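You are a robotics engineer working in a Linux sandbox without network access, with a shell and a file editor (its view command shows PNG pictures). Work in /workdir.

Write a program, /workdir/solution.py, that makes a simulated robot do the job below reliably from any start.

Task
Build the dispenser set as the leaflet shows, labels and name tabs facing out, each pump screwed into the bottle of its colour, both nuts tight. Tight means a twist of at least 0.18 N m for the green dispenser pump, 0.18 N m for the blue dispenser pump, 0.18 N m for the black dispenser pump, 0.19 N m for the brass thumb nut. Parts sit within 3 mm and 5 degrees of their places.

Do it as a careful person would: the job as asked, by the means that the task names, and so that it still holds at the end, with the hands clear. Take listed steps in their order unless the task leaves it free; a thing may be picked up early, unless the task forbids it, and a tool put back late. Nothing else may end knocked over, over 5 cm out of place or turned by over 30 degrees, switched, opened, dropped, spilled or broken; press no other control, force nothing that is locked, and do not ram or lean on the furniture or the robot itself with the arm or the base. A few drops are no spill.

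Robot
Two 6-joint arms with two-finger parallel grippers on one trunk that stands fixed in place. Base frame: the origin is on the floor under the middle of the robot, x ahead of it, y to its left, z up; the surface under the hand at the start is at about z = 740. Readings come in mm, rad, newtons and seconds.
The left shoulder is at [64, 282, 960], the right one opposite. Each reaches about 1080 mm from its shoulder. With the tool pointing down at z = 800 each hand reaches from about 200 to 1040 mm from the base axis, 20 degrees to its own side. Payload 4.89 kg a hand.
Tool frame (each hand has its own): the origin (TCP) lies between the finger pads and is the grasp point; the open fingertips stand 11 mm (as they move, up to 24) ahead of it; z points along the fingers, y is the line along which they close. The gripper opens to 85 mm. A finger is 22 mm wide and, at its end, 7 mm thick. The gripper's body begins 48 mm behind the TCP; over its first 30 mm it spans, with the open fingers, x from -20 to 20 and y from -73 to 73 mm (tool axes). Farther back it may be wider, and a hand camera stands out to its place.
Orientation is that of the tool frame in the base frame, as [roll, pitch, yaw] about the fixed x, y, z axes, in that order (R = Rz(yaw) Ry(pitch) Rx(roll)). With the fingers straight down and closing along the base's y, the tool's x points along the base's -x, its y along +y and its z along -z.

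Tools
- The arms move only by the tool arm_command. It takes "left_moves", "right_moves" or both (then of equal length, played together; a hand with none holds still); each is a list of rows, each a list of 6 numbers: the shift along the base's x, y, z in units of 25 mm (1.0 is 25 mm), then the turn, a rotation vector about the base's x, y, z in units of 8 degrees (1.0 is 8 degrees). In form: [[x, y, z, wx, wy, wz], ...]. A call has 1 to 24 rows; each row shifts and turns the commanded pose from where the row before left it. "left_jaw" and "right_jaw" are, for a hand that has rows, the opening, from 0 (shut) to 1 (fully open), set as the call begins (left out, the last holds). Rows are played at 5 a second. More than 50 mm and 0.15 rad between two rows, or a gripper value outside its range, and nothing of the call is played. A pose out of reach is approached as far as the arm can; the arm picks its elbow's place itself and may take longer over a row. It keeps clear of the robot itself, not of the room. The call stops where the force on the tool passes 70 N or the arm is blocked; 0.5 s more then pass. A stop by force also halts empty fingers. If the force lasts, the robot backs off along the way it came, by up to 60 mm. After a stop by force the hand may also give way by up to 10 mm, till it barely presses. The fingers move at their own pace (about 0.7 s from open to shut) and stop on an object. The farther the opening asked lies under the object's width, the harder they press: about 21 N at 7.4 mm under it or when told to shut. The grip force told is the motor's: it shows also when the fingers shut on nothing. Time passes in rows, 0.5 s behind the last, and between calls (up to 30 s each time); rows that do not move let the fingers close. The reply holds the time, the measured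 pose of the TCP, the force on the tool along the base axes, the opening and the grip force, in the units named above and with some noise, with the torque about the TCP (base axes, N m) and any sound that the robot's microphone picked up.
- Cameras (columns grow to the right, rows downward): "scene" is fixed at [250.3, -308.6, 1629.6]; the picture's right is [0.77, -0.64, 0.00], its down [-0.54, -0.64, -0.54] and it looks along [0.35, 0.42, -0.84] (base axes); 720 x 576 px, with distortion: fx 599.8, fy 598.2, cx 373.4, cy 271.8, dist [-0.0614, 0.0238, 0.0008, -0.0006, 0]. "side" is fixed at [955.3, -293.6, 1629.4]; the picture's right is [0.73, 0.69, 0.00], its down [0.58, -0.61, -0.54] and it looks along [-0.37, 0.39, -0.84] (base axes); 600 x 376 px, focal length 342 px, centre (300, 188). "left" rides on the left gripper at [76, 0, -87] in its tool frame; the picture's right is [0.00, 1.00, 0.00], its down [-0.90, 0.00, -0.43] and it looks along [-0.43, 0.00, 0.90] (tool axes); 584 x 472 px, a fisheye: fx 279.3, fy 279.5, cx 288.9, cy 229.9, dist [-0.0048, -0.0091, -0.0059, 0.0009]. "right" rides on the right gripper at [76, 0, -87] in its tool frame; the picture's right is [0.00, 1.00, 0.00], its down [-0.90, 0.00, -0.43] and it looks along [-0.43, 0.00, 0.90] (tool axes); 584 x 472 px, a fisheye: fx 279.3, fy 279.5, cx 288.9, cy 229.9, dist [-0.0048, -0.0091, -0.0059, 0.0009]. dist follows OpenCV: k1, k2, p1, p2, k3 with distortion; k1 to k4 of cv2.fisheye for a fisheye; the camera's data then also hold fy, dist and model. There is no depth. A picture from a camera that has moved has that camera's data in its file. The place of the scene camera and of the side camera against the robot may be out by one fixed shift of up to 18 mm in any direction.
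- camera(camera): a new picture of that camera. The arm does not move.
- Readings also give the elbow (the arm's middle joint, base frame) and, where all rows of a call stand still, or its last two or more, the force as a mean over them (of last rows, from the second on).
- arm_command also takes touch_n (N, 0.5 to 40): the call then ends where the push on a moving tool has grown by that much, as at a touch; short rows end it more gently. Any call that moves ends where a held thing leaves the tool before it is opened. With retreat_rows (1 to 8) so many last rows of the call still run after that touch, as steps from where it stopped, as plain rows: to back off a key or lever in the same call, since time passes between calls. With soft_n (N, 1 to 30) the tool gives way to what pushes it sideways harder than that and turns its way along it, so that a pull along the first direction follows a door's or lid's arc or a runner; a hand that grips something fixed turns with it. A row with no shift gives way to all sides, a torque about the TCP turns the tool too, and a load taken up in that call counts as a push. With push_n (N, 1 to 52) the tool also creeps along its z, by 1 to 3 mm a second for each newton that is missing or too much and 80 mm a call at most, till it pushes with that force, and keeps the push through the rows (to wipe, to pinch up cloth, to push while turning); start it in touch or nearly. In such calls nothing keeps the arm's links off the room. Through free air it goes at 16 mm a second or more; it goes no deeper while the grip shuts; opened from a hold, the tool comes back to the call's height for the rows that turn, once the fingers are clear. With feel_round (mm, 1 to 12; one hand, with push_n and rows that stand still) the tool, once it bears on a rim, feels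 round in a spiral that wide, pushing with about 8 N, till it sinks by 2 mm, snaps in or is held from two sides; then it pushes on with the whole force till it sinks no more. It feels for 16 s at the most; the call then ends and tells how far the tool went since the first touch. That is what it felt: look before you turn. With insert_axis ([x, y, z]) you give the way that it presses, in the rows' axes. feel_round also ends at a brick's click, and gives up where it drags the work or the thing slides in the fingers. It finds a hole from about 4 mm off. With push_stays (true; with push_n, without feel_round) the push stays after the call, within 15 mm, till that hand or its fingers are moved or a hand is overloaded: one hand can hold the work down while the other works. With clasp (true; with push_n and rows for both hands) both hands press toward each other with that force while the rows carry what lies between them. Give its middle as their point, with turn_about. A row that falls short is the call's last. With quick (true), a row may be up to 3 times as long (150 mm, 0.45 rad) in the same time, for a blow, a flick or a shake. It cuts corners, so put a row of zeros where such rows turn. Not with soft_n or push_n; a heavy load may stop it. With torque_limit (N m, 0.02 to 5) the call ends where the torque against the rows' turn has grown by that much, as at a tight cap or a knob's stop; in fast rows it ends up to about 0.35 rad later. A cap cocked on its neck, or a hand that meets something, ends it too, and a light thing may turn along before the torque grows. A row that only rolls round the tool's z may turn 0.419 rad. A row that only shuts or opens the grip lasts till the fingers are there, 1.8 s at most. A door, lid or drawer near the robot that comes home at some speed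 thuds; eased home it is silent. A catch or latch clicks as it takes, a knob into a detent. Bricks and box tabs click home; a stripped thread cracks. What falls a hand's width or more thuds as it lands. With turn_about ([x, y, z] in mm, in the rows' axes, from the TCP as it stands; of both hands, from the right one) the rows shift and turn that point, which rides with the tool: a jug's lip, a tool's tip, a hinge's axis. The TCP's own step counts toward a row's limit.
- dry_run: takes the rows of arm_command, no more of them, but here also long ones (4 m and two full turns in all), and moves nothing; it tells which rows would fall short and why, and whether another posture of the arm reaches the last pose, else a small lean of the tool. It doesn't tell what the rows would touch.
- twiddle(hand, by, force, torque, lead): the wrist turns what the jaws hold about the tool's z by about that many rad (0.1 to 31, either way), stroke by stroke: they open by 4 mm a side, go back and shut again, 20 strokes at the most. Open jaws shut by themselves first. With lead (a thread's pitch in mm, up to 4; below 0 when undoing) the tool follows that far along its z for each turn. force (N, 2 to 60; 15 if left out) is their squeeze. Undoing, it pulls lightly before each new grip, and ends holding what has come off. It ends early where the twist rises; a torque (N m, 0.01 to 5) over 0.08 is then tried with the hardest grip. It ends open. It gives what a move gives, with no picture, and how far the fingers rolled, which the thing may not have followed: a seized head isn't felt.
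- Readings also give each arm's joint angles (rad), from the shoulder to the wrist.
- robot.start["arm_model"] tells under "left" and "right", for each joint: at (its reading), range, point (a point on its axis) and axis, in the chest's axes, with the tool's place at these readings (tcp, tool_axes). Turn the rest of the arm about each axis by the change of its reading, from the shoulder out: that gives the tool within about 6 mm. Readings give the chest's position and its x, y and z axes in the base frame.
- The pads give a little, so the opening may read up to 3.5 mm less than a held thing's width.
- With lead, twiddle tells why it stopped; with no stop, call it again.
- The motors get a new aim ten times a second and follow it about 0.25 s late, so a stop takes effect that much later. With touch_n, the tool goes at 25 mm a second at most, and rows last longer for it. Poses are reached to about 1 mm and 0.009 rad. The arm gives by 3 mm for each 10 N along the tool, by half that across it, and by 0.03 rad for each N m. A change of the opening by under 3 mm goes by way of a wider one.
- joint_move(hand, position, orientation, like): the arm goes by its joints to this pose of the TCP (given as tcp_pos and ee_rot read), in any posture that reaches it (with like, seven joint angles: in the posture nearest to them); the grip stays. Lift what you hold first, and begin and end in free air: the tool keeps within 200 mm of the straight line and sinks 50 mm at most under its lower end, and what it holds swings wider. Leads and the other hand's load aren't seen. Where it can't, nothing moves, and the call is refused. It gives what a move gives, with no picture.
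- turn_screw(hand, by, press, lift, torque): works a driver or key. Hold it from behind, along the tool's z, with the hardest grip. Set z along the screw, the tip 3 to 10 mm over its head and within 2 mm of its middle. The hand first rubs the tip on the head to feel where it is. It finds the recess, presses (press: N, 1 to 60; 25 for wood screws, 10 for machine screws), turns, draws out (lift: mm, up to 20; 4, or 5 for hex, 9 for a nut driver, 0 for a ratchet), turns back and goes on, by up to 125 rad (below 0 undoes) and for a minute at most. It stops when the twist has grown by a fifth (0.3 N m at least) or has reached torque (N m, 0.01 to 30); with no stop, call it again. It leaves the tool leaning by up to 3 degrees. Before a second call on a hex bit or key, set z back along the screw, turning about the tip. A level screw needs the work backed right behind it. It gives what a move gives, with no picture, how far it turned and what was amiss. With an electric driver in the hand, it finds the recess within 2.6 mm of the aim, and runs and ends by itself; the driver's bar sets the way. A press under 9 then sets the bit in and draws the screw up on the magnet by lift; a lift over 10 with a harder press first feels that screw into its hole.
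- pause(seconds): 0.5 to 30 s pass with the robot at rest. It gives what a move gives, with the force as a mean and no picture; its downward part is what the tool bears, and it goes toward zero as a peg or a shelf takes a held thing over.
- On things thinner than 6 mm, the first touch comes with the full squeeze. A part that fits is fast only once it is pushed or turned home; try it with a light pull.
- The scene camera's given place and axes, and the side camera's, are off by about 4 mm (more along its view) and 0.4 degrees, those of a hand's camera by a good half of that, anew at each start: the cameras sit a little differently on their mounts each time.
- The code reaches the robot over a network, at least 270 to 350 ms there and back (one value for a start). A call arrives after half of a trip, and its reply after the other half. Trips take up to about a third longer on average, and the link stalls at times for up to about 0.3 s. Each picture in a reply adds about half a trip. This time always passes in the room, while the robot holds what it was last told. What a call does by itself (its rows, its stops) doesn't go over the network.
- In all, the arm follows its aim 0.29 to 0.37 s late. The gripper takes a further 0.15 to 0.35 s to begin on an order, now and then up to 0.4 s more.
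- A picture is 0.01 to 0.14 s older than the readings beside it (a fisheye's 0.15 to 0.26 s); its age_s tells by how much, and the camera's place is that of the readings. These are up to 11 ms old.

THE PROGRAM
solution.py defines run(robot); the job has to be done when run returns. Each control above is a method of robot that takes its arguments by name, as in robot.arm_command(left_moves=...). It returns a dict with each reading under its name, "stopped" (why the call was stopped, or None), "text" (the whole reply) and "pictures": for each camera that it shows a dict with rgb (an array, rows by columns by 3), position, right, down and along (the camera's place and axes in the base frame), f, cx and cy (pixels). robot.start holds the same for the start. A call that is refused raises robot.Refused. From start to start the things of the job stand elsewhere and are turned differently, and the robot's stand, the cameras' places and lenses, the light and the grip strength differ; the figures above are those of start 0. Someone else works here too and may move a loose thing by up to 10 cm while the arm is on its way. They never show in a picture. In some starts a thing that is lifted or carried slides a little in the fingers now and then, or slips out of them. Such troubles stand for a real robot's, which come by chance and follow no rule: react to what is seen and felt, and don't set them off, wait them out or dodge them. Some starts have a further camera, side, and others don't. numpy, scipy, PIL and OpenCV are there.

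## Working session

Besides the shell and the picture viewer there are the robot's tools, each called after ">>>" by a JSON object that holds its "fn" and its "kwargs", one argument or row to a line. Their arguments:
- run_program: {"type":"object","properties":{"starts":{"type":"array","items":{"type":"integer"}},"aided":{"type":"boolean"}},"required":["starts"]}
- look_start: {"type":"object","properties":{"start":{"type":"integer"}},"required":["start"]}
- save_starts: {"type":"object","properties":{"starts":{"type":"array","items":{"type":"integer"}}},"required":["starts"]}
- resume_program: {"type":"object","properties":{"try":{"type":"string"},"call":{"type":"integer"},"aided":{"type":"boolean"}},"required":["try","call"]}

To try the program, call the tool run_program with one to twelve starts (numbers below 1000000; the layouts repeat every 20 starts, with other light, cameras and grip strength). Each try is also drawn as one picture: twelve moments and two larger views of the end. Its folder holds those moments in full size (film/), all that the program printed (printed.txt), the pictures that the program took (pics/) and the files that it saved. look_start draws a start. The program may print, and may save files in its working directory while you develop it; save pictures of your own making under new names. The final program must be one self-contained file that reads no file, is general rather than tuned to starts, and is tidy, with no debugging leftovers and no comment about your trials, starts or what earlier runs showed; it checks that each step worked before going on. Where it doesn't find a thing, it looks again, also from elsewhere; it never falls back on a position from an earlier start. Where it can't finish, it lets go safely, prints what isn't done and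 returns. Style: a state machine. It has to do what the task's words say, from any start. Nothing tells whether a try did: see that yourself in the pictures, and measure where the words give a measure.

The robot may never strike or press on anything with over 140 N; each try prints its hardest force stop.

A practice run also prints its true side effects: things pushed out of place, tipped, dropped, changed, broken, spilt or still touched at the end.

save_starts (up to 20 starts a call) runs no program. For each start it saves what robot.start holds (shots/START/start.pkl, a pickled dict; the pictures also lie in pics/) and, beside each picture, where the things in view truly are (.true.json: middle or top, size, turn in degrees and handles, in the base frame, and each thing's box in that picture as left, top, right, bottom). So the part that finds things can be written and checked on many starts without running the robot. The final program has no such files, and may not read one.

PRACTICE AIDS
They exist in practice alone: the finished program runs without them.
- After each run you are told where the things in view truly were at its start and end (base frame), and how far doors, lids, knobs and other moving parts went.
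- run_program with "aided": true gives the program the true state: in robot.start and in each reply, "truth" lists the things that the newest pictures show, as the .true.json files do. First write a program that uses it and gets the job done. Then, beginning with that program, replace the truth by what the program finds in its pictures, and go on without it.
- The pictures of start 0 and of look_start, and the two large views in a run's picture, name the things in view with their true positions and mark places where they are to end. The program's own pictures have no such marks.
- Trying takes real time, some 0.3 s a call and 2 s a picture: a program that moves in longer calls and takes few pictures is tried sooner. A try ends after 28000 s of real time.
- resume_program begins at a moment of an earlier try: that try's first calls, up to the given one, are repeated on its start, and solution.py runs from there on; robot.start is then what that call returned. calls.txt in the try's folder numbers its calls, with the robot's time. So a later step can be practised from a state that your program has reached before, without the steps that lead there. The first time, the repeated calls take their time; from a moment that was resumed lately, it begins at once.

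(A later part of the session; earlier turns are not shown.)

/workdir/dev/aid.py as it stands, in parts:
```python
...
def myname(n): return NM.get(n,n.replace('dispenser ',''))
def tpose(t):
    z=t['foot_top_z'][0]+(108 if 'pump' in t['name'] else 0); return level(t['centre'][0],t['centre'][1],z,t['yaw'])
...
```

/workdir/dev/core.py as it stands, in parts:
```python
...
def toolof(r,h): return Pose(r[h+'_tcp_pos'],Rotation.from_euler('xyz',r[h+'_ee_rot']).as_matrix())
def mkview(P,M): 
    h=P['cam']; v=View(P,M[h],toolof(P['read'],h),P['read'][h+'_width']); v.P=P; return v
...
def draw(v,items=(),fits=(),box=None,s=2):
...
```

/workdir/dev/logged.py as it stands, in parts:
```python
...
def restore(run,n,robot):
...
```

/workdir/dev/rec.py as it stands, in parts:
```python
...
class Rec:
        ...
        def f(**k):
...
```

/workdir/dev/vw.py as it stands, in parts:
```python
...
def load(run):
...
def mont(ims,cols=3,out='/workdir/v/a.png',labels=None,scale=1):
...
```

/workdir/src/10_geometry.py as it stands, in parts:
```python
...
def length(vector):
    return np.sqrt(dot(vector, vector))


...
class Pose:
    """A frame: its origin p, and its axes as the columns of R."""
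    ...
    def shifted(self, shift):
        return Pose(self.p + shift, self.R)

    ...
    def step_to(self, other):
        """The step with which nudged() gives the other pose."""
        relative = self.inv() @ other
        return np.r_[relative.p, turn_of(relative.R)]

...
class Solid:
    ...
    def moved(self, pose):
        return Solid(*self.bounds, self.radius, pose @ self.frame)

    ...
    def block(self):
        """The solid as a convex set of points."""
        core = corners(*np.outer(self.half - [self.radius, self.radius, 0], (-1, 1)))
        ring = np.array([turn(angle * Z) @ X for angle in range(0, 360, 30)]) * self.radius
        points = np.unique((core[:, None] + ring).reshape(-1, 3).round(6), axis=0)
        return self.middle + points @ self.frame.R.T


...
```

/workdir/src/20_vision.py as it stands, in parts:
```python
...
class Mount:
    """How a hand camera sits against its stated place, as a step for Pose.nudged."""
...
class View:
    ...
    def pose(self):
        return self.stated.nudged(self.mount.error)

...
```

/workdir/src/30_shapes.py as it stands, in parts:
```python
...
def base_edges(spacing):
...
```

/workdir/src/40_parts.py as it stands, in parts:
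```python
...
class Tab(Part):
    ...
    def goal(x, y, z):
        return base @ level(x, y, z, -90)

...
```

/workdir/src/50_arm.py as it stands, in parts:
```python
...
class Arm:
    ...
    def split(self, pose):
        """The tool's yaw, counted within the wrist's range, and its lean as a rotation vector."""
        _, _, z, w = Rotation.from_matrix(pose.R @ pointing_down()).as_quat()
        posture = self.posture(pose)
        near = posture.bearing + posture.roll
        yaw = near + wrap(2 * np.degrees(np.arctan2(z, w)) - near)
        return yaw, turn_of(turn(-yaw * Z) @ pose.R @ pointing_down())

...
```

View /workdir/v/a.png

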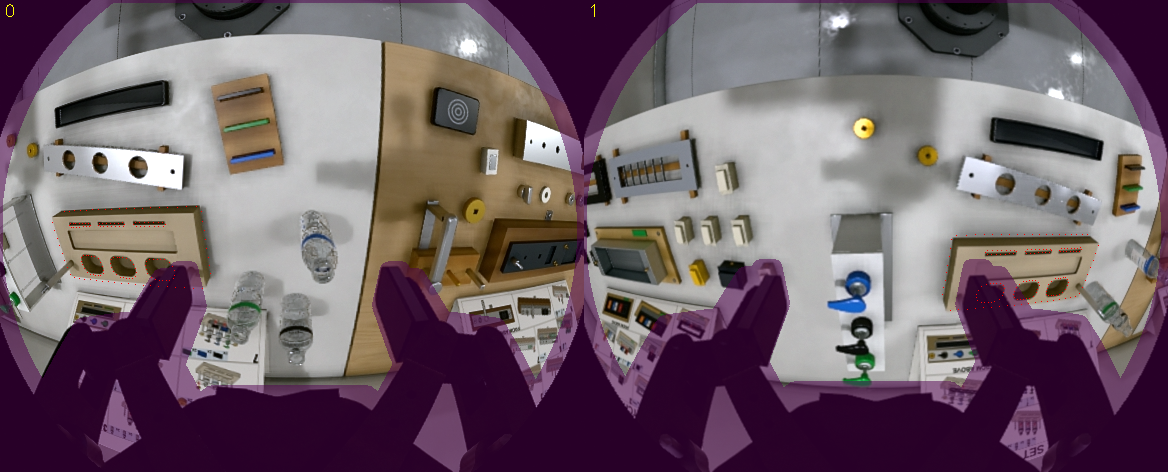

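```bash
cd /workdir && cat > dev/rng <<'E'
#!/bin/bash
/workdir/dev/lg $1 $2 | awk -v a=$3 -v b=$4 '{n=substr($1,2)+0} n>=a && n<=b' | sed -E 's/arm //; s/ T \[[^]]*\]//; s/the torque grew.*//; s/BELIEF //; s/ yaw / /g; s/ tilt / t/g; s/ g ([0-9]+)\.[0-9]/ g\1/' | grep -v -E "STATE CHOOSE" | cut -c1-${5:-150}
E
chmod +x dev/rng; dev/rng 012 207 72 186 | grep -v -E "jaw: 1.0"
```

```text
#72 shot 22 left FIND black bottle
#72 measure q 0.67 0.71 n 147 black bottle [899.2,259.6,739.6] -154.0 t0.0 | TRUE ([899,260,740] -154.0 t0,0)
#72 STATE PICK black bottle 158.6 158 27
#73 l 13 {jaw: 0.68} [899.1,259,912.9] [-2.688] w 58.1 g0 F [-0.3,0.5,0.6] 
#75 shot 23 left PICK black bottle
#75 over q 0.65 0.65 n 20 black bottle [899.2,259.6,739.6] -154.0 t0.0 | TRUE ([899,260,740] -154.0 t0,0)
#76 l 1 [899.2,258.9,901] [-2.688] w 58.6 g0 F [0.6,0.6,0] 
#77 l 14 {touch_n: 4} [898.8,260.1,834.6] [-2.688] w 58.1 g0 F [0,0,-0.8] 
#78 l 3 [899,260,835.7] [-2.688] w 58.1 g0 F [0.2,-0.7,-0.5] 
#79 l 3 {jaw: 0.0} [899.4,259.5,835.3] [-2.688] w 37.6 g32 F [0.08,-0.02,0.06] 
#80 l 2 [900.4,259.7,857.3] [-2.688] w 37.6 g32 F [-0.4,0.1,0.1] 
#80 STATE PLACE black bottle 175.2 169 27
#81 l 24 [708.8,50.2,883.7] [-2.253] w 0.0 g22 F [0.2,1.1,0] STOP17 the held thing left the tool
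#81 SETBACK the left was STOP17 the held thing left the tool
#81 STATE RECOVER black bottle 179.6 173 27
#82 l 3 {jaw: 0.0} [708.5,50.4,884.7] [-2.259] w 0.0 g22 F [-0.19,-0.06,0.32] 
#83 l 3 {jaw: 0.07} [708.5,50.4,884.7] [-2.259] w 6.0 g0 F [0.12,0.1,-0.1] 
#84 l 6 [708.7,50.8,934.6] [-2.259] w 6.0 g0 F [-0.2,-0.5,0.1] 
#84 STATE FIND black bottle 185.6 176 27
#85 l 1 [708.9,50.7,953.6] [-2.259] w 6.0 g0 F [-0.9,-0.1,-0.7] 
#88 shot 24 left FIND black bottle
#91 shot 25 left FIND black bottle
#94 shot 26 left FIND black bottle
#98 shot 27 left FIND black bottle
#101 shot 28 left FIND black bottle
#104 shot 29 left FIND black bottle
#104 measure q 0.73 0.77 n 140 black bottle [774.4,161.8,739.6] -143.6 t0.0 | TRUE ([775,162,740] -143.0 t0,0)
#104 STATE PICK black bottle 225.3 206 29
#105 l 22 [380,601.2,1080.1] [3.139] w 85.4 g0 F [-0.4,0,0.2] 
#106 r 24 {jaw: 0.68} [767.9,158.2,1036.5] [-2.508] w 58.4 g0 F [-0.1,0.4,0.6] 
#107 r 4 {jaw: 0.68} [772.1,159.3,912.3] [-2.508] w 58.4 g0 F [0.9,-0.2,-0.4] 
#109 shot 30 right PICK black bottle
#109 over q 0.69 0.69 n 32 black bottle [774.4,161.8,739.6] -143.6 t0.0 | TRUE ([775,162,740] -143.0 t0,0)
#110 r 1 [772.2,160.6,900.5] [-2.506] w 58.4 g0 F [-0.1,-0.6,0.3] 
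#111 r 13 {touch_n: 4} [772.2,160.5,838.6] [-2.506] w 58.4 g0 F [0.6,0.2,0.1] 
#112 r 3 {jaw: 0.0} [772,160.6,838.9] [-2.506] w 37.5 g32 F [-0.09,0,0.11] 
#113 r 2 [771.1,161.5,860] [-2.506] w 37.5 g32 F [0.6,0.2,0.2] 
#113 STATE PLACE black bottle 249.5 220 29
#114 r 24 [760.6,-173.2,895.2] [-1.572] w 37.5 g31 F [-0.4,-0.2,-0.6] 
#115 r 2 [784.4,-173.9,895] [-1.572] w 37.5 g31 F [0.4,0,-0.1] 
#117 shot 31 right PLACE black bottle
#117 held q 1.00 1.00 n 28 black bottle [783.9,-171.6,795.8] -90.0 t0.2 | TRUE ([784,-171,796] -89.0 t0,0)
#117 HOLDFIT [ 1.68 0.23 -0.58 -0.03 -0.85 0.04]
#118 r 2 [785.2,-174.5,875.7] [-1.571] w 37.5 g31 F [1,-0.5,-0.7] 
#119 r 3 [785.3,-174.5,876.1] [-1.573] w 37.5 g31 F [0.1,-0.2,-1.3] 
#120 r 3 [784.1,-174.7,876.4] [-1.573] w 37.5 g31 F [-0.7,0.1,-0.3] 
#121 r 3 [784.2,-174.7,876.6] [-1.573] w 37.5 g32 F [0.1,0.2,-0.2] 
#122 r 12 {touch_n: 6} [785.4,-174.5,844.9] [-1.571] w 37.5 g32 F [0.1,0.7,1] STOP12 
#123 r 3 {jaw: 0.51} [785.4,-174.5,844.9] [-1.571] w 43.7 g0 F [0.03,-0.14,0.09] 
#124 r 7 [783.7,-173.9,919] [-1.571] w 44.3 g0 F [0,-0.3,-0.3] 
#124 STATE CHECK black bottle 272.7 240 30
#127 shot 32 right CHECK black bottle
#130 shot 33 right CHECK black bottle
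#133 shot 34 right CHECK black bottle
#133 set q 0.87 0.91 n 190 black bottle [785.2,-172.6,745.3] -89.2 t0.3 | TRUE ([785,-172,746] -89.0 t0,0)
#133 STATE FIND blue bottle 287.7 251 30
#134 r 21 [378.9,-599,1078] [3.141] w 85.2 g0 F [-0.3,-0.5,-0.8] 
#137 shot 35 left FIND blue bottle
#140 shot 36 left FIND blue bottle
#143 shot 37 left FIND blue bottle
#143 measure q 0.72 0.77 n 133 blue bottle [647.5,217.6,739.6] 73.0 t0.0 | TRUE ([648,218,740] 74.0 t0,0)
#143 STATE PICK blue bottle 312.2 265 31
#144 l 21 [378.7,598.4,1079.6] [3.14] w 85.4 g0 F [0.1,0.1,-0.3] 
#145 r 24 {jaw: 0.68} [636,211.1,1036.5] [-1.872] w 58.3 g0 F [0,0.1,0.2] 
#146 r 4 {jaw: 0.68} [646.5,219.3,913.8] [-1.864] w 58.3 g0 F [-0.1,-0.6,0.5] 
#148 shot 38 right PICK blue bottle
#148 over-miss q 0.35 0.35 n 20 blue bottle [647.5,217.6,739.6] 73.0 t0.0 | TRUE ([648,218,740] 74.0 t0,0)
#148 SETBACK the blue bottle is not where it was
#148 STATE RECOVER blue bottle 327.2 272 31
#149 r 3 {jaw: 0.76} [646.5,219,913.8] [-1.864] w 64.4 g0 F [-0.01,0.1,0.03] 
#150 r 2 [646.9,219,934.4] [-1.864] w 64.4 g0 F [-0.2,-0.3,-0.1] 
#150 STATE FIND blue bottle 331.0 274 31
#151 r 24 [418.8,-477.6,1079.4] [-2.948] w 64.4 g0 F [0.1,0.9,-0.3] 
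#152 r 4 [378.4,-599.4,1079.2] [3.14] w 64.4 g0 F [-0.8,-0.4,0.3] 
#155 shot 39 left FIND blue bottle
#158 shot 40 left FIND blue bottle
#161 shot 41 left FIND blue bottle
#161 measure q 0.71 0.76 n 133 blue bottle [647.5,217.6,739.6] 73.2 t0.0 | TRUE ([648,218,740] 74.0 t0,0)
#161 STATE PICK blue bottle 357.5 289 32
#162 l 21 [380.5,599.6,1080] [3.142] w 85.4 g0 F [-0.3,0.5,0.4] 
#163 r 24 {jaw: 0.68} [637.1,213.3,1036.3] [-1.867] w 58.3 g0 F [0.2,0.5,-1.2] 
#164 r 4 {jaw: 0.68} [644.6,219,911.3] [-1.867] w 58.3 g0 F [-0.5,-0.2,0.2] 
#166 shot 42 right PICK blue bottle
#166 over q 0.60 0.60 n 20 blue bottle [647.5,217.6,739.6] 73.2 t0.0 | TRUE ([648,218,740] 74.0 t0,0)
#167 r 1 [647.1,218.8,901.1] [-1.867] w 58.3 g0 F [-0.7,-0.3,0.2] 
#168 r 14 {touch_n: 4} [648,219.7,837.3] [-1.867] w 58.3 g0 F [0,0.7,-1.3] 
#169 r 3 [647.5,217.7,836.5] [-1.867] w 58.3 g0 F [0.2,-0.3,0.2] 
#170 r 3 [647.2,218.7,836.6] [-1.867] w 58.3 g0 F [0.2,-0.5,0.5] 
#171 r 3 {jaw: 0.0} [647.2,218.7,836.6] [-1.867] w 37.6 g32 F [-0.18,0.28,0.22] 
#172 r 2 [647.4,219,857.7] [-1.867] w 37.6 g31 F [-0.4,-0.4,-0.3] 
#172 STATE PLACE blue bottle 384.6 305 32
#173 r 24 [677.8,149.2,891.5] [-2.475] w 0.0 g23 F [0.1,0.1,0.3] STOP10 the held thing left the tool
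#173 SETBACK the right was STOP10 the held thing left the tool
#173 STATE RECOVER blue bottle 387.4 307 32
#174 r 3 {jaw: 0.0} [677.3,150,891.7] [-2.47] w 0.0 g23 F [0.05,-0.21,0.07] 
#175 r 3 {jaw: 0.07} [677.3,150,891.6] [-2.47] w 6.0 g0 F [0.01,-0.07,-0.12] 
#176 r 5 [676.8,149.6,934.4] [-2.47] w 6.0 g0 F [-0.7,0.8,0] 
#176 STATE FIND blue bottle 393.1 310 32
#177 r 1 [676.1,150.3,952.1] [-2.47] w 6.0 g0 F [0,-0.8,-1] 
#180 shot 43 right FIND blue bottle
#183 shot 44 right FIND blue bottle
#186 shot 45 right FIND blue bottle
```

```bash
cd /workdir && dev/rng 012 200 735 800 | head -40; echo ...;  dev/rng 012 200 784 800; echo; dev/rng 012 212 1385 1402; echo; dev/lg 012 201 | grep -n -A24 "STATE PICK drip" | cut -d- -f2- | sed -E 's/arm //; s/ T \[[^]]*\]//' | cut -c1-150 | tail -n +5; dev/lg 012 201 | grep "BELIEF.*drip"
```

```text
#735 l 3 [633.9,276.1,778.9] [2.739] w 68.0 g0 F [0.3,0.7,0.6] 
#736 l 3 {jaw: 0.0} [633.9,276.1,778.9] [2.739] w 54.0 g34 F [0.04,0.14,0.07] 
#737 l 2 [634.3,277,801.1] [2.739] w 54.0 g34 F [0.6,0.4,-1] 
#737 STATE PLACE black name tab 1549.8 1430 58
#738 l 16 [700.8,-70.2,846.7] [3.14] w 54.0 g34 F [-0.3,0.8,-0.6] 
#740 shot 98 left PLACE black name tab
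#740 held SLID q 0.97 0.89 n 32 black name tab [699.9,-69.7,814.6] -90.1 t6.2 | TRUE ([707,-70,813] -90.0 t0,0)
#740 HOLDFIT [-0.04 -6.03 2.34 -6.13 0.12 -0.03]
#741 l 6 [704.6,-71.4,807] [-3.141] w 54.0 g34 F [0.4,0,-0.6] 
#742 l 3 [704.3,-71.6,807.5] [-3.141] w 54.0 g34 F [-0.2,0.5,-0.3] 
#743 l 7 {touch_n: 6} [704,-72.3,805.2] [-3.141] w 54.0 g34 F [1,0,0] STOP4 
#744 l 3 {FEEL} [703.9,-76.2,805] [3.133] w 54.0 g34 F [-0.35,0.13,7.87] {went: [0.1,-4.1,-0.1]}
#745 l 2 [702.3,-72.2,805.2] [-3.133] w 54.0 g35 F [0,-1,2.4] 
#746 l 3 [703.5,-69.8,805.3] [-3.133] w 54.0 g34 F [1,0.5,1.6] 
#747 l 3 [704.6,-71,805.5] [-3.135] w 54.0 g34 F [-0.7,-0.5,-0.5] 
#748 l 7 {touch_n: 6} [704.7,-71.1,805.4] [-3.133] w 54.0 g34 F [0.3,0,1] STOP3 
#749 l 2 [702.8,-71.2,808.9] [-3.131] w 54.0 g35 F [-0.7,0.1,-0.3] 
#750 l 3 [703.5,-70.3,809.1] [-3.14] w 54.0 g34 F [-0.1,0.2,-0.8] 
#751 l 3 [703.2,-70.7,809.3] [-3.14] w 54.0 g35 F [-0.2,0.2,0.1] 
#752 l 7 {touch_n: 6} [703.1,-70.6,805.1] [-3.14] w 54.0 g35 F [0.2,0.4,0.5] STOP5 
#753 l 2 [703.7,-71.8,808.9] [-3.14] w 54.0 g34 F [-1,-0.3,0.4] 
#754 l 3 [702.8,-72.6,809.7] [-3.14] w 54.0 g34 F [0,-0.5,0.2] 
#755 l 3 [702.3,-70.8,809.5] [-3.14] w 54.0 g34 F [0.7,-0.2,-0.1] 
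#756 l 3 [702.3,-70.7,809] [-3.14] w 54.0 g34 F [0.3,-0.2,0.8] 
#757 l 3 [702.4,-72,808.9] [-3.14] w 54.0 g34 F [0.9,0.5,-0.9] 
#758 l 7 {touch_n: 6} [702.1,-71.8,805] [3.142] w 54.0 g35 F [0.6,0.7,0.3] STOP5 
#759 l 2 [705.8,-72.1,809] [-3.131] w 54.0 g34 F [0.5,-1,-0.1] 
#760 l 7 {touch_n: 6} [706,-72.4,805.4] [-3.131] w 54.0 g34 F [0.2,0.2,0.6] STOP4 
#761 l 3 {FEEL} [705,-67.9,805.1] [3.138] w 54.0 g34 F [-0.6,-0.56,7.83] {went: [-0.6,4.3,-0.1]}
#762 l 2 [704.4,-71.9,805] [3.129] w 54.0 g34 F [-0.4,-0.4,0] 
#763 l 3 [703,-72.5,805.2] [3.129] w 54.0 g34 F [0.4,0.1,0.3] 
#764 l 7 {touch_n: 6} [703,-72.7,805.1] [3.129] w 54.0 g35 F [0.3,-0.1,0.2] STOP3 
#765 l 2 [703.4,-73.3,808.8] [-3.136] w 54.0 g34 F [-0.7,-0.6,-0.3] 
#766 l 3 [703.3,-73.4,808.5] [-3.135] w 54.0 g34 F [1,0.7,0.1] 
#767 l 3 [704.1,-73.8,808.5] [-3.135] w 54.0 g34 F [-0.3,-0.2,-0.3] 
#768 l 3 [704.1,-72.8,808.2] [-3.135] w 54.0 g35 F [0.5,0.5,-0.1] 
#769 l 7 {touch_n: 6} [704.3,-72.7,805.1] [-3.136] w 54.0 g34 F [0.8,0.5,1.6] STOP4 
#770 l 2 [703.7,-69.9,808.6] [-3.134] w 54.0 g34 F [0,0.2,0.7] 
#771 l 7 {touch_n: 6} [703.7,-70.1,805.2] [-3.136] w 54.0 g34 F [0.6,-0.5,-0.3] STOP5 
#772 l 2 [705.8,-70.5,808.4] [3.138] w 54.0 g34 F [0.1,0.2,0.5] 
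...
#784 l 7 {touch_n: 6} [703.9,-74,805] [-3.135] w 54.0 g34 F [0.6,0.4,1.3] STOP5 
#784 SETBACK the black name tab does not go in
#784 STATE RECOVER black name tab 1672.7 1587 58
#785 l 3 {jaw: 0.0} [703.8,-74,805] [-3.135] w 54.0 g34 F [0.27,0.11,0.66] 
#786 l 1 [703.4,-73.9,812.1] [-3.135] w 54.0 g35 F [-0.1,-0.9,0.4] 
#786 STATE PLACE black name tab 1675.5 1590 58
#787 l 3 [703.6,-70,843] [3.137] w 54.0 g34 F [-0.6,0.4,-0.3] 
#789 shot 99 left PLACE black name tab
#789 held SLID q 1.00 0.94 n 33 black name tab [712.3,-69.8,810.2] -90.3 t6.9 | TRUE ([712,-70,810] -91.0 t0,4)
#789 HOLDFIT [-0. 6.38 -0.63 7.22 0.01 0.02]
#790 l 5 [701,-72.1,808.7] [3.138] w 54.0 g34 F [0.9,-0.4,-0.7] 
#791 l 3 [702,-71.3,808.9] [3.138] w 54.0 g35 F [0,1.1,-0.5] 
#792 l 7 {touch_n: 6} [701.6,-71.3,795.8] [3.138] w 54.0 g34 F [-0.4,0.5,0] STOP7 
#793 l 3 {jaw: 0.71} [701.6,-71.3,795.9] [3.138] w 60.2 g0 F [0.05,-0.14,0.03] 
#794 l 5 [702.8,-71,834] [3.138] w 60.2 g0 F [0.7,0.4,-0.3] 
#794 STATE CHECK black name tab 1688.9 1601 58
#796 shot 100 left CHECK black name tab
#796 set q 0.62 0.62 n 50 black name tab [706.4,-71.4,762] -90.2 t0.3 | TRUE ([707,-71,762] -90.0 t0,0)
#796 STATE PICK blue name tab 1690.2 1603 59
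#797 l 5 [700.4,-72.1,935.1] [3.138] w 60.2 g0 F [0.1,-0.7,0.8] 
#798 l 15 {jaw: 0.8} [707.6,242.7,816.2] [2.733] w 68.1 g0 F [0,-0.1,0.3] 
#800 shot 101 left PICK blue name tab
#800 over q 1.00 1.00 n 50 blue name tab [711.8,242.3,744.6] -113.5 t0.0 | TRUE ([713,242,745] -113.0 t0,0)

#1385 r 7 {touch_n: 6} [834.9,15.8,893] [-1.642] w 28.3 g28 F [0,-0.1,0.7] STOP7 
#1386 r 3 {jaw: 0.4} [834.9,15.8,893] [-1.642] w 34.5 g0 F [0.25,0.03,0.11] 
#1387 r 7 [835,14.7,956.4] [-1.642] w 34.5 g0 F [-0.5,0.7,0.3] 
#1387 STATE CHECK green pump 2569.3 2828 46
#1389 shot 74 right CHECK green pump
#1389 set q 0.74 0.74 n 78 green pump [835.4,23.1,863.5] 86.3 t0.4 | TRUE ([835,21,866] 87.0 t0,0)
#1389 STATE SCREW green pump 2570.7 2830 46
#1390 r 24 [389,-588.4,1079.6] [-3.11] w 34.5 g0 F [-0.2,0.1,0.4] 
#1391 r 1 [379.9,-600.1,1079.7] [-3.142] w 34.5 g0 F [-0.3,-0.2,-0.7] 
#1392 l 24 {jaw: 0.46} [835.5,22.7,960.7] [-1.639] w 39.1 g0 F [-0.7,-0.2,-0.2] 
#1396 l 1 [836,23.1,960.4] [-1.639] w 39.1 g0 F [-0.16,0.05,-0.17] 
#1397 l 13 {touch_n: 4} [835,21.9,895.9] [-1.639] w 39.1 g0 F [-0.3,-0.7,-0.4] 
#1397 SETBACK the fingers met something over the green pump
#1397 STATE RECOVER green pump 2593.2 2838 46
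#1398 l 3 {jaw: 0.53} [834.9,21.8,896.2] [-1.639] w 45.3 g0 F [0.12,0.18,-0.03] 
#1399 l 5 [836.8,22.5,935.2] [-1.639] w 45.3 g0 F [0.6,-0.1,0.7] 
#1399 STATE CHECK green pump 2597.3 2840 46
#1401 shot 75 left CHECK green pump
#1401 set q 0.92 0.92 n 78 green pump [835.2,21.5,863.9] 86.6 t0.2 | TRUE ([835,21,866] 87.0 t0,0)
#1401 STATE SCREW green pump 2598.7 2841 46
#1402 l 1 [836.2,21.5,957.5] [-1.639] w 45.3 g0 F [-0.4,0.2,0.6] 

#1171 BELIEF over q 0.96 0.96 n 122 drip trough [433.3,-2.8,739.7] yaw 89.0 tilt 0.0 | TRUE ([433,-3,740] yaw -91.0 tilt 0,0)
#1172 l 1 [428.9,105.3,787.8] [3.126] w 19.4 g 0.2 F [-0.3,-0.3,0.6] 
#1173 l 4 {touch_n: 4} [429.4,104.8,771.3] [3.126] w 19.4 g 0.1 F [1.2,0.3,0] 
#1174 l 3 [428.4,105.3,771.1] [3.126] w 19.4 g 0.0 F [-0.1,1,0.1] 
#1175 l 3 [429.4,107.1,771.2] [3.126] w 19.4 g 0.0 F [-0.5,-0.3,-0.2] 
#1176 l 3 [429.9,105.9,770.3] [3.126] w 19.4 g 0.1 F [-0.8,0.2,-0.3] 
#1177 l 3 [427.6,105.9,770.2] [3.126] w 19.4 g 0.7 F [-0.2,-0.9,0.6] 
#1178 l 3 [428.9,106.5,770.1] [3.126] w 19.4 g 0.1 F [0.2,-0.1,0.8] 
#1179 l 3 {jaw: 0.0} [428.9,106.4,770.3] [3.126] w 2.7 g 37.9 F [0.07,-0.24,0.77] 
#1180 l 2 [428.6,106.7,791.9] [3.126] w 2.7 g 37.4 F [-0.1,0.9,-1.8] 
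#1180 STATE PLACE drip trough 2205.9 2376 48
#1181 l 11 [632.1,108.9,846.9] [-3.14] w 2.7 g 37.4 F [1.7,0.2,-0.3] 
#1183 shot 80 left PLACE drip trough
#1183 BELIEF held q 0.94 0.94 n 108 drip trough [638.8,0.3,816.5] yaw 90.1 tilt 0.4 | TRUE ([638,0,814] yaw -90.0 tilt 0,1)
#1183 HOLDFIT [ 0.02 -0.15 -1.53 1.92 0.18 -0.64]
#1184 l 6 [631.8,107.7,808.4] [-3.138] w 2.7 g 37.7 F [0.6,-0.3,-0.9] 
#1185 l 3 [632,108.5,808.5] [-3.138] w 2.7 g 37.0 F [0.5,-0.7,0.2] 
#1186 l 3 [632.6,107.5,808.1] [-3.138] w 2.7 g 37.6 F [-0.4,0.4,0.1] 
#1187 l 3 [632,107.8,808] [3.135] w 2.7 g 37.6 F [0,0.4,0] 
#1188 l 3 [632.3,108.6,808.5] [-3.14] w 2.7 g 38.1 F [-0.9,0.4,-0.4] 
#1189 l 3 [632.3,108.6,808.7] [-3.14] w 2.7 g 37.8 F [0,-0.1,-0.5] 
#63 BELIEF stock m=1 drip trough [432.3,-3,739.7] yaw 89.0 tilt 0.0 | TRUE ([433,-3,740] yaw -91.0 tilt 0,0)
#1171 BELIEF over q 0.96 0.96 n 122 drip trough [433.3,-2.8,739.7] yaw 89.0 tilt 0.0 | TRUE ([433,-3,740] yaw -91.0 tilt 0,0)
#1183 BELIEF held q 0.94 0.94 n 108 drip trough [638.8,0.3,816.5] yaw 90.1 tilt 0.4 | TRUE ([638,0,814] yaw -90.0 tilt 0,1)
#1196 BELIEF set q 0.59 0.59 n 122 drip trough [637.1,-0.5,766.8] yaw 89.2 tilt 2.4 | TRUE ([637,-6,766] yaw -90.0 tilt 0,2)
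#1265 BELIEF set q 0.69 0.70 n 384 drip trough [637.7,-2.7,766.2] yaw 90.1 tilt 1.1 | TRUE ([637,-6,766] yaw -90.0 tilt 0,2)
```

```bash
cd /workdir && dev/rng 012 201 1190 1194;  for s in 200 201 209 212; do dev/lg 012 $s | grep -E "BELIEF held|HOLDFIT" | sed -E 's/.*BELIEF held//; s/\[.*TRUE.*//; s/.*HOLDFIT//; s/ name//; s/([0-9]\.[0-9])[0-9]/\1/g' | paste - - | tr '\t' ' ' | paste - - - | tr -s ' '; done; python3 dev/vw.py 012_start200 98,99,102,105 4 a
```

```text
#1190 l 3 [631.7,107.6,808.6] [-3.14] w 2.7 g37 F [0,0.5,0] 
#1191 l 6 {touch_n: 6} [631.1,107.7,802.3] [3.141] w 2.7 g37 F [0.6,-0.6,0.1] STOP5 
#1192 l 3 {FEEL} [631.9,103.6,796.5] [-3.136] w 2.7 g37 F [-0.73,-0.12,6.83] STOP3 it sank and bears again,or is held from two sides
#1193 l 3 {jaw: 0.1} [631.9,103.2,796.5] [-3.136] w 8.0 g0 F [0.3,-1.52,0.52] 
#1194 l 5 [631.5,103.7,830.3] [-3.136] w 8.0 g0 F [0.1,-0.1,0.3] 
#1194 STATE CHECK drip trough 2235.2 2403 48
 q 0.8 0.8 n 26 black bottle [-1.6 0.0 -0.2 -0.0 1.0 -0.0]	 q 1.0 1.0 n 26 blue bottle [ 0.6 -0.1 -0.2 0.1 -0.5 -0.0]	 q 1.0 0.7 n 21 left nut [-0.3 0.2 0.3 -0.0 -0.5 0. ]
 q 1.0 1.0 n 26 green bottle [ 0.5 0.1 -0.4 0.0 -0.4 0.0]	 q 0.8 0.7 n 104 locking bar [-0.3 0.5 0.3 0.2 0.3 0.1 ]	 q 0.9 0.6 n 20 left nut [-1.1 -0.1 1.5 -0.0 -0.7 0. ]
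 q 0.8 0.5 n 18 right nut [-0.4 -0.0 1.0 -0.0 -0.4 0. ]	 q 0.8 0.8 n 57 black pump [-0.6 0.4 1.6 0.1 -1.0 -0.2]	 q 0.8 0.8 n 56 blue pump [-0.6 0.5 1.5 -0.1 -0.7 -0.0]
 q 0.8 0.8 n 57 green pump [-0.9 0.2 1.0 -0.1 -1.3 0.1 ]	 SLID q 0.8 0.8 n 109 drip trough [ 0.0 -0.7 -1.0 -4.2 -0.4 0.1]	 SLID q 0.9 0.8 n 32 black tab [-0.0 -6.0 2.3 -6.1 0.1 -0.0]
 SLID q 1.0 0.9 n 33 black tab [-0. 6.3 -0.6 7.2 0.0 0.0]	 q 1.0 0.9 n 32 blue tab [ 0.0 -0.2 0.1 -0.3 -0.0 0.0]	 q 1.0 0.9 n 34 green tab [ 0.0 0.5 0.1 0.5 -0.1 0.0]
 q 0.9 0.9 n 27 black bottle [-0.9 0.2 -0.1 0.0 0.8 -0.0]	 q 1.0 1.0 n 28 blue bottle [ 0.2 0.3 -0.5 0. -0.3 0.0]	 q 1.0 1.0 n 26 green bottle [ 1.2 -0.0 -0.4 0.1 -0.5 -0.0]
 q 0.9 0.8 n 104 locking bar [-0.2 0.3 0.5 0.1 0.0 0.0]	 q 1.0 0.6 n 20 left nut [-0.2 0.4 0.7 0.0 -0.3 0. ]	 q 0.9 0.5 n 18 right nut [-0.9 -0.0 1.9 -0.0 -1.2 -0. ]
 q 0.8 0.8 n 59 black pump [-0.0 -0.2 0.7 -0.2 -1.0 0.1]	 q 0.8 0.8 n 57 blue pump [-0.1 -0.1 1.1 -0.1 -0.9 0.0]	 q 0.8 0.8 n 57 green pump [-0.1 0.1 0.9 -0.0 -0.9 0.0]
 q 0.9 0.9 n 108 drip trough [ 0.0 -0.1 -1.5 1.9 0.1 -0.6]	 q 0.9 0.9 n 34 black tab [ 0.0 0.9 0.4 0.7 -0.0 0.2]	 q 1.0 0.9 n 33 blue tab [ 0.0 -0.0 0.7 -0.4 -0.0 -0.0]
 q 1.0 0.9 n 33 green tab [ 0.1 -0.1 0.5 -0.4 -0.2 0.2]		
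 q 0.8 0.8 n 26 black bottle [-0.3 0.0 -0.4 0.0 -0.1 -0.0]	 q 1.0 1.0 n 26 blue bottle [-1.9 -0.1 -0.0 0.0 1.0 -0.0]	 q 1.0 1.0 n 26 green bottle [ 1.1 0.1 -0.3 0.0 -0.6 -0.0]
 q 0.8 0.7 n 101 locking bar [-0.1 0.5 0.5 0.0 0.3 0.1]	 q 1.0 0.6 n 20 left nut [ 0.4 0.3 -0.3 0.0 0.2 0. ]	
 q 1.0 1.0 n 28 black bottle [-2.4 0.2 0.2 0.0 0.9 0.0]	 q 0.3 0.3 n 4 blue bottle [ 1.1 -0.0 -0.1 0. -0.4 -0.0]	 q 1.0 1.0 n 26 green bottle [ 2.0 -0.1 -0.6 0.0 -0.7 -0.0]
 q 0.7 0.6 n 98 locking bar [-0.7 0.0 0.6 0.2 0.2 0.1]	 q 1.0 0.6 n 18 left nut [ 1.5 -0.0 -0.8 -0.0 1.8 -0. ]	 q 0.9 0.6 n 20 right nut [ 0.8 -0.0 -1.3 -0.0 0.2 0. ]
 q 0.7 0.7 n 57 black pump [-0.7 0.0 0.2 -0.1 -0.3 0.0]	 q 0.8 0.8 n 57 blue pump [-1.0 0.0 0.4 0.0 -0.9 -0.1 ]	 q 0.8 0.8 n 58 green pump [-0.5 0.1 -0.1 -0. -1.1 0.1]
 SLID q 0.9 0.9 n 111 drip trough [-0.0 -0.3 -3.4 -6.2 -1.1 -0.0]	 q 1.0 0.9 n 33 black tab [-0.0 1.6 0.1 1.7 0.0 -0.0]	
```

```bash
cd /workdir && cat > dev/ds.py <<'E'
from core import *
from aid import myname,tpose
RUNS=['011_start%d'%s for s in (104,105,109,110,114,117,118)]
class DS:
    def __init__(s,run):
        s.run=run; s.S=load(run); c=pickle.load(open(f'/workdir/runs/{run}/cal.pkl','rb')); s.base=Pose(*c['base']); s.M={h:Mount() for h in('left','right')}
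        for h in s.M: s.M[h].error=c[h]
        s.V={}; s.off=dict(zip(('left','right'),c.get('offset',(0,0))))
    def view(s,i):
        if i not in s.V: v=s.V[i]=mkview(s.S[i],s.M); v.i=i; v.tool=v.tool.shifted(s.off[v.P['cam']])
        return s.V[i]
    def tagged(s,tag): return [s.view(i) for i,P in enumerate(s.S) if P['tag'].startswith(tag)]
    def groups(s,tag=''):
        out=[]
        for i,P in enumerate(s.S):
            if out and out[-1][0]==P['tag'] and P['n']-s.S[i-1]['n']<7: out[-1][1].append(i)
            else: out.append((P['tag'],[i]))
        return [(t,[s.view(i) for i in g]) for t,g in out if t.startswith(tag)]
    def truths(s,v,name): return [t for t in v.P['truth'] if myname(t['name'])==name or ('nut' in name and 'nut' in t['name'])]
    def true(s,v,name):
        tool=toolof(v.P['read'],v.P['cam']); ts=s.truths(v,name)
        return tpose(min(ts,key=lambda t:length(np.array(t['centre'])-tool.p))) if ts else None
    def state(s,n):
        """The job as it was at the last state that began by call n."""
        import logged
        ks=[]
        with open(f'/workdir/runs/{s.run}/states.pkl','rb') as f:
            while f.peek(1): ks.append(pickle.load(f)[0])
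        class R: start=pickle.load(open('/workdir/shots/6/start.pkl','rb'))
        st,v=logged.restore(s.run,max(k for k in ks if k<=n),R); j=Job.__new__(Job); vars(j).update(v); return j
E
cat > dev/g1.py <<'E'
from ds import *
d=DS('012_start200'); ims=[]
for t,V in d.groups('PLACE'):
    if not any(k in t for k in('black','bar','right nut','drip','blue name')): continue
    v=V[0]; j=d.state(v.P['n']); p=j.part; pose=v.tool@j.hold
    ims.append(draw(v,[(p.edges,pose)],box=(v.tool.at([0,0,15]),100),s=2))
mont(ims,4)
E
python3 dev/g1.py
```

```text
(no output)
```

View /workdir/v/a.png

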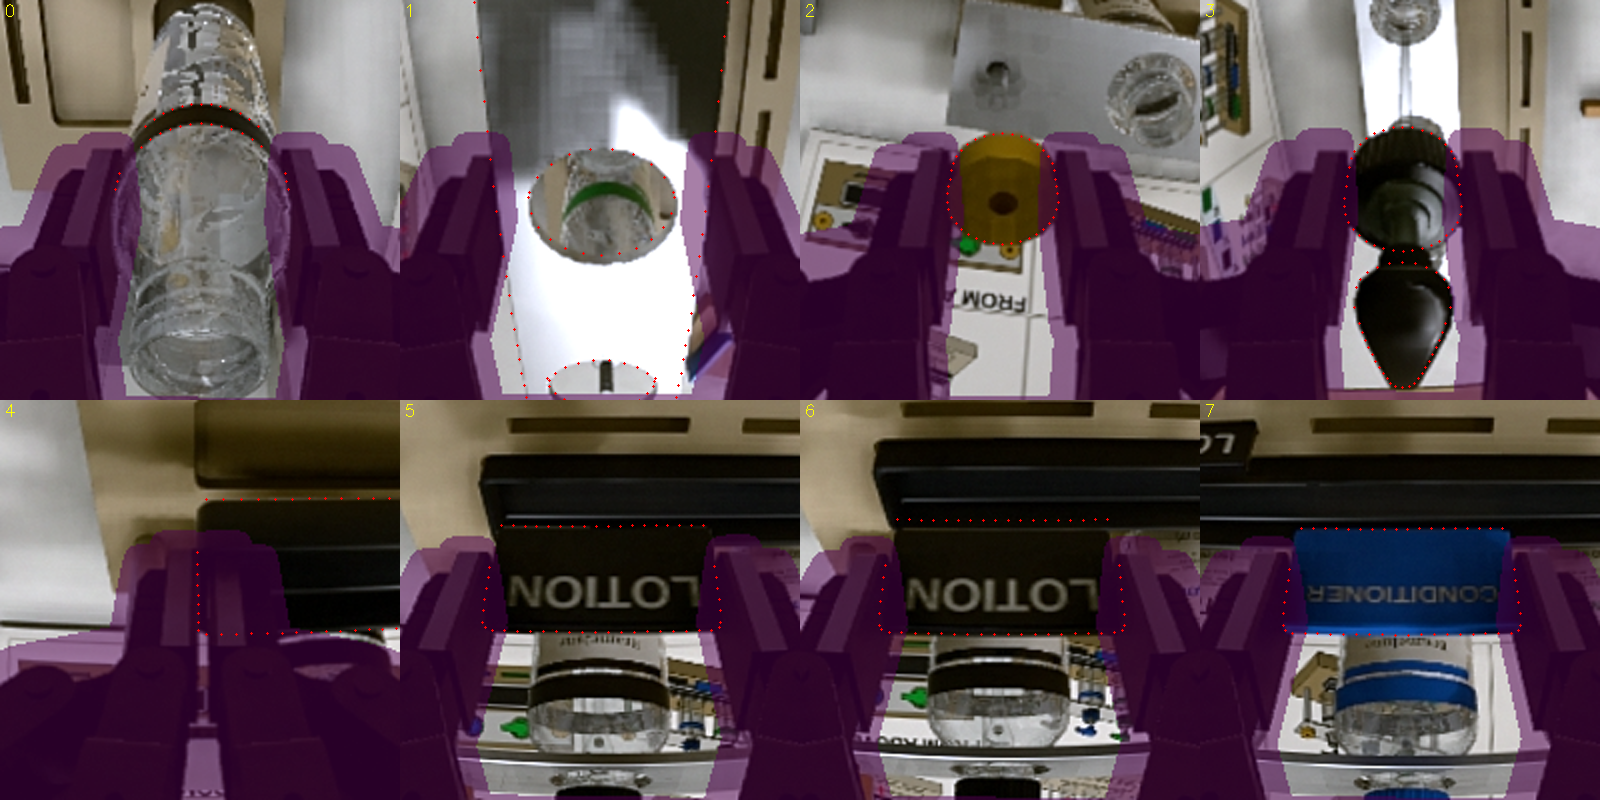

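```bash
cd /workdir && cat > dev/g2.py <<'E'
from ds import *
E=base_edges(5)
for run in (200,201,209,212):
    d=DS(f'012_start{run}'); print(run)
    for t,V in d.groups():
        if not t.startswith(('CHECK','STRAI','REV')) or (len(V)<3 and 'nut' not in t): continue
        j=d.state(V[0].P['n']); out=[]
        for hide in (0,1):
            if hide:
                for v in V: v.hide([s.moved(p.pose).block() for p in j.bench.parts if p.seated for s in p.solids],2)
            f=Fit(E,d.base,V,[3,3,0,0,0,1.5],(8,5,3,2,2)); s=d.base.step_to(f.pose); out.append(f'{s[0]:5.1f} {s[1]:5.1f} {s[5]*2.23:5.1f} q{f.quality:.2f} n{f.expected:4.0f} d{f.doubt[:2].max():.2f}')
        print('  ',t[:5],t.split()[-1][:3],len(V),V[0].P['cam'][0],*out,sep=' ')
E
python3 dev/g2.py
```

```text
200
   CHECK bot 3 l   0.3   0.0  -0.0 q0.90 n 732 d0.08   0.3   0.0   0.0 q0.96 n 613 d0.09
   CHECK bot 3 l   0.1   0.1  -0.1 q0.84 n 765 d0.08   0.1   0.1  -0.0 q0.97 n 528 d0.09
   CHECK bot 3 l   0.1  -0.0  -0.1 q0.78 n 730 d0.09   0.1  -0.0  -0.1 q0.98 n 371 d0.12
   CHECK bar 4 r  -0.1   0.6  -0.1 q0.66 n1000 d0.09  -0.1   0.5  -0.1 q0.95 n 504 d0.11
   CHECK nut 1 l  -0.0  -0.1   0.1 q0.62 n 266 d0.22   0.0  -0.0   0.2 q0.96 n 134 d0.27
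   CHECK nut 1 l  -0.4  -0.2  -0.0 q0.59 n 154 d0.25  -0.5  -0.2   0.0 q0.96 n  70 d0.27
   CHECK nut 1 r  -0.6   0.4   0.2 q0.59 n 266 d0.25  -0.6   0.4   0.2 q0.90 n 133 d0.31
   CHECK nut 1 r  -0.7  -0.2   0.0 q0.50 n 191 d0.30  -0.6  -0.4  -0.1 q0.91 n  79 d0.38
   STRAI pum 3 r  -0.4   0.4   0.1 q0.73 n 732 d0.11  -0.4   0.4   0.1 q0.97 n 376 d0.14
   STRAI pum 3 r  -0.3   0.3   0.1 q0.74 n 781 d0.10  -0.2   0.2   0.1 q0.97 n 427 d0.12
   STRAI pum 3 l  -0.2   0.0  -0.1 q0.76 n 773 d0.10  -0.1   0.1  -0.1 q0.98 n 418 d0.11
   REVIE tab 3 l  -0.2  -0.2   0.1 q0.65 n 798 d0.12   0.6  -0.3  -0.0 q0.95 n 191 d0.18
201
   CHECK bot 3 l   0.2   0.4  -0.1 q0.91 n 732 d0.08   0.2   0.4  -0.1 q0.98 n 614 d0.08
   CHECK bot 3 l   0.2   0.4  -0.1 q0.83 n 768 d0.08   0.2   0.4  -0.1 q0.98 n 534 d0.09
   CHECK bot 3 r   0.0  -0.1   0.1 q0.77 n 721 d0.09   0.0  -0.0   0.2 q0.98 n 366 d0.12
   CHECK bar 4 l   0.2   0.5  -0.0 q0.69 n 999 d0.08   0.2   0.5  -0.0 q0.98 n 501 d0.11
   CHECK nut 1 r  -0.2  -0.1   0.2 q0.61 n 258 d0.19  -0.2  -0.1   0.2 q0.98 n 124 d0.23
   CHECK nut 1 r   0.2  -0.1   0.1 q0.82 n 192 d0.23   0.2  -0.1   0.1 q0.99 n 135 d0.24
   CHECK nut 1 l  -0.2   0.3  -0.2 q0.61 n 261 d0.21  -0.2   0.4  -0.2 q0.95 n 129 d0.25
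   CHECK nut 1 l  -1.1   0.1  -1.4 q0.81 n 187 d0.22  -1.1   0.1  -1.4 q0.99 n 136 d0.23
   STRAI pum 3 r  -0.9  -0.4  -1.2 q0.73 n 720 d0.10  -0.9  -0.4  -1.2 q0.98 n 368 d0.11
   STRAI pum 3 r  -0.9  -0.3  -1.3 q0.74 n 766 d0.09  -0.9  -0.3  -1.3 q0.97 n 413 d0.11
   STRAI pum 3 r  -0.8  -0.4  -1.3 q0.75 n 763 d0.10  -0.8  -0.3  -1.2 q0.98 n 410 d0.11
   REVIE tab 3 l  -0.8  -0.2  -1.6 q0.61 n 798 d0.12  -0.2  -0.1  -1.5 q0.94 n 189 d0.18
209
   CHECK bot 3 l   0.2  -0.1  -0.0 q0.88 n 730 d0.08   0.2  -0.1  -0.0 q0.94 n 613 d0.09
   CHECK bot 3 l   0.3  -0.1  -0.0 q0.78 n 763 d0.08   0.3  -0.1  -0.0 q0.93 n 526 d0.10
   CHECK bot 3 l   0.2  -0.0   0.1 q0.70 n 728 d0.10   0.3   0.0   0.2 q0.92 n 372 d0.12
   CHECK bar 4 r   0.3   0.4  -0.2 q0.64 n 991 d0.09   0.4   0.4  -0.2 q0.93 n 493 d0.11
   CHECK nut 1 l  -0.2   0.2   0.1 q0.58 n 266 d0.24  -0.1   0.2   0.1 q0.92 n 133 d0.31
   CHECK nut 4 l   1.3   2.1  -1.4 q0.53 n 912 d0.14   1.4   2.1  -1.4 q0.92 n 385 d0.18
212
   CHECK bot 3 r   0.4   0.5   0.1 q0.84 n 732 d0.09   0.4   0.5   0.1 q0.91 n 616 d0.10
   CHECK bot 3 l   0.3  -0.2   0.2 q0.82 n 765 d0.08   0.3  -0.2   0.2 q0.96 n 533 d0.09
   CHECK bot 3 l   0.3  -0.2   0.1 q0.75 n 730 d0.10   0.4  -0.1   0.1 q0.97 n 374 d0.13
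   CHECK bar 4 r   0.3   0.4  -0.0 q0.56 n 997 d0.10   0.4   0.3  -0.1 q0.86 n 500 d0.12
   CHECK nut 1 r   0.1   0.4   0.1 q0.41 n 202 d0.24   0.1   0.4   0.1 q0.87 n  76 d0.29
   CHECK nut 1 l  -0.1  -0.4   0.0 q0.79 n 141 d0.26  -0.2  -0.4   0.0 q0.91 n 114 d0.27
   CHECK nut 1 r  -0.5  -0.2   0.3 q0.52 n 266 d0.28  -0.5  -0.2   0.3 q0.83 n 137 d0.32
   CHECK nut 1 r  -0.5  -1.2  -0.8 q0.52 n 266 d0.30  -0.5  -1.4  -0.8 q0.85 n 137 d0.32
   STRAI pum 3 r   0.1  -0.9  -0.7 q0.62 n 732 d0.12   0.2  -1.0  -0.9 q0.89 n 387 d0.13
   STRAI pum 3 r   0.3  -1.0  -0.6 q0.65 n 779 d0.12   0.3  -1.0  -0.7 q0.92 n 437 d0.13
   STRAI pum 3 l   0.1  -1.4  -0.8 q0.73 n 775 d0.10   0.1  -1.5  -0.9 q0.97 n 429 d0.11
```

```bash
cd /workdir && cat > dev/g3.py <<'E'
from ds import *
E=base_edges(5)
for run in (200,201,212):
    d=DS(f'012_start{run}'); print(run)
    for t,V in d.groups('PLACE'):
        j=d.state(V[0].P['n']); v=V[0]
        v.hide([s.moved(p.pose).block() for p in j.bench.parts if p.seated for s in p.solids],2)
        v.hide([s.moved(v.tool@j.hold).block() for s in j.part.solids],2)
        f=Fit(E,d.base,V,[3,3,0,0,0,1.5],(8,5,3,2,2)); s=d.base.step_to(f.pose); g=(f.pose@d.base.inv()@j.part.goal).p-j.part.goal.p
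        print('  ',t.split()[-1][:3],V[0].P['cam'][0],f'{g[0]:5.1f} {g[1]:5.1f} {s[5]*2.23:5.1f} q{f.quality:.2f} n{f.expected:4.0f}',end='')
    print()
E
python3 dev/g3.py; for s in 200 201 209 212; do dev/lg 012 $s | awk '/STATE/{if(f) printf "%s:%d/%d ", nm, t, fe; f=($3=="PLACE"); nm=substr($5,1,3); t=0; fe=0} f&&/touch_n: 6/{t++} f&&/FEEL/{fe++}'; echo; done
```

```text
200
   bot l  -0.0   0.1  -0.2 q0.97 n 192   bot l   0.3  -0.3   0.1 q0.97 n 137   nut r   0.2   0.4  -0.1 q0.95 n 104   bot l   0.2  -0.1   0.1 q0.99 n 136   bar r  -0.8   0.7   0.0 q0.97 n  94   nut l  -0.1  -0.0   0.0 q0.95 n 135   nut r  -0.3   0.5   0.4 q0.91 n 134   pum r  -0.9   0.0   0.0 q0.98 n 100   pum r  -0.9   0.3   0.0 q0.95 n 121   pum r  -1.0   0.6   0.0 q0.99 n 104   tro r   0.1   0.2   0.1 q0.98 n 133   tab l  -0.5  -0.1   0.2 q0.78 n 137   tab l  -0.6  -0.1  -0.2 q0.80 n 139   tab l  -0.4  -0.1   0.8 q0.82 n 117   tab l  -0.7  -0.2   1.1 q0.83 n  81
201
   bot l  -0.1   0.3  -0.2 q0.99 n 194   bot l   0.5   0.1  -0.1 q0.97 n 135   bot r   0.1  -0.6  -0.0 q0.99 n 132   bar l  -0.3   0.2  -0.1 q1.00 n  93   nut r  -0.4  -0.1   0.1 q0.97 n 131   nut l  -0.1   0.0  -0.0 q0.96 n 132   pum r  -1.5  -1.8  -1.3 q0.95 n 101   pum r  -0.9  -1.0  -1.4 q0.96 n 119   pum r  -0.2  -1.2  -1.4 q0.99 n 119   tro l  -0.7   0.5  -1.4 q1.00 n 133   tab l  -1.7   1.1  -1.7 q0.85 n 137   tab l  -0.5   1.0  -0.7 q0.85 n 118   tab l   0.2   0.9  -0.7 q0.81 n  82
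212
   bot r   0.1   0.3  -0.2 q0.82 n 107   bot l   0.2  -0.8  -0.0 q0.94 n 122   bot l   0.1  -0.7  -0.1 q0.98 n 137   bar r  -0.0   0.3  -0.1 q0.90 n  90   nut r  -0.1   0.3   0.2 q0.87 n  76   nut r  -0.3   0.2   0.3 q0.82 n 138   pum r  -0.8  -1.8  -0.8 q0.81 n  96   pum r  -0.3  -1.6  -0.9 q0.88 n 126   pum r   0.2  -1.0  -0.9 q0.91 n  81   tro r   0.2  -0.6  -1.1 q0.88 n 133   tab l  -0.9  -1.2  -0.8 q0.78 n 138
bot:1/0 bot:1/0 nut:1/0 bot:1/0 bar:1/0 nut:1/0 nut:1/0 pum:1/0 pum:1/0 pum:1/0 tro:1/0 nam:12/3 nam:1/0 nam:1/0 nam:1/0 
bot:1/0 bot:1/0 bot:1/0 bar:1/0 nut:1/0 nut:1/0 pum:3/0 pum:2/0 pum:1/0 tro:1/1 nam:1/1 nam:1/1 nam:1/0 
bot:1/0 bot:1/0 bot:1/0 bar:1/0 nut:1/1 nut:0/0 
bot:1/0 bot:1/1 bot:1/0 bar:1/0 nut:1/0 nut:1/0 pum:1/0 pum:1/0 pum:1/0 tro:1/0 nam:1/1 
```

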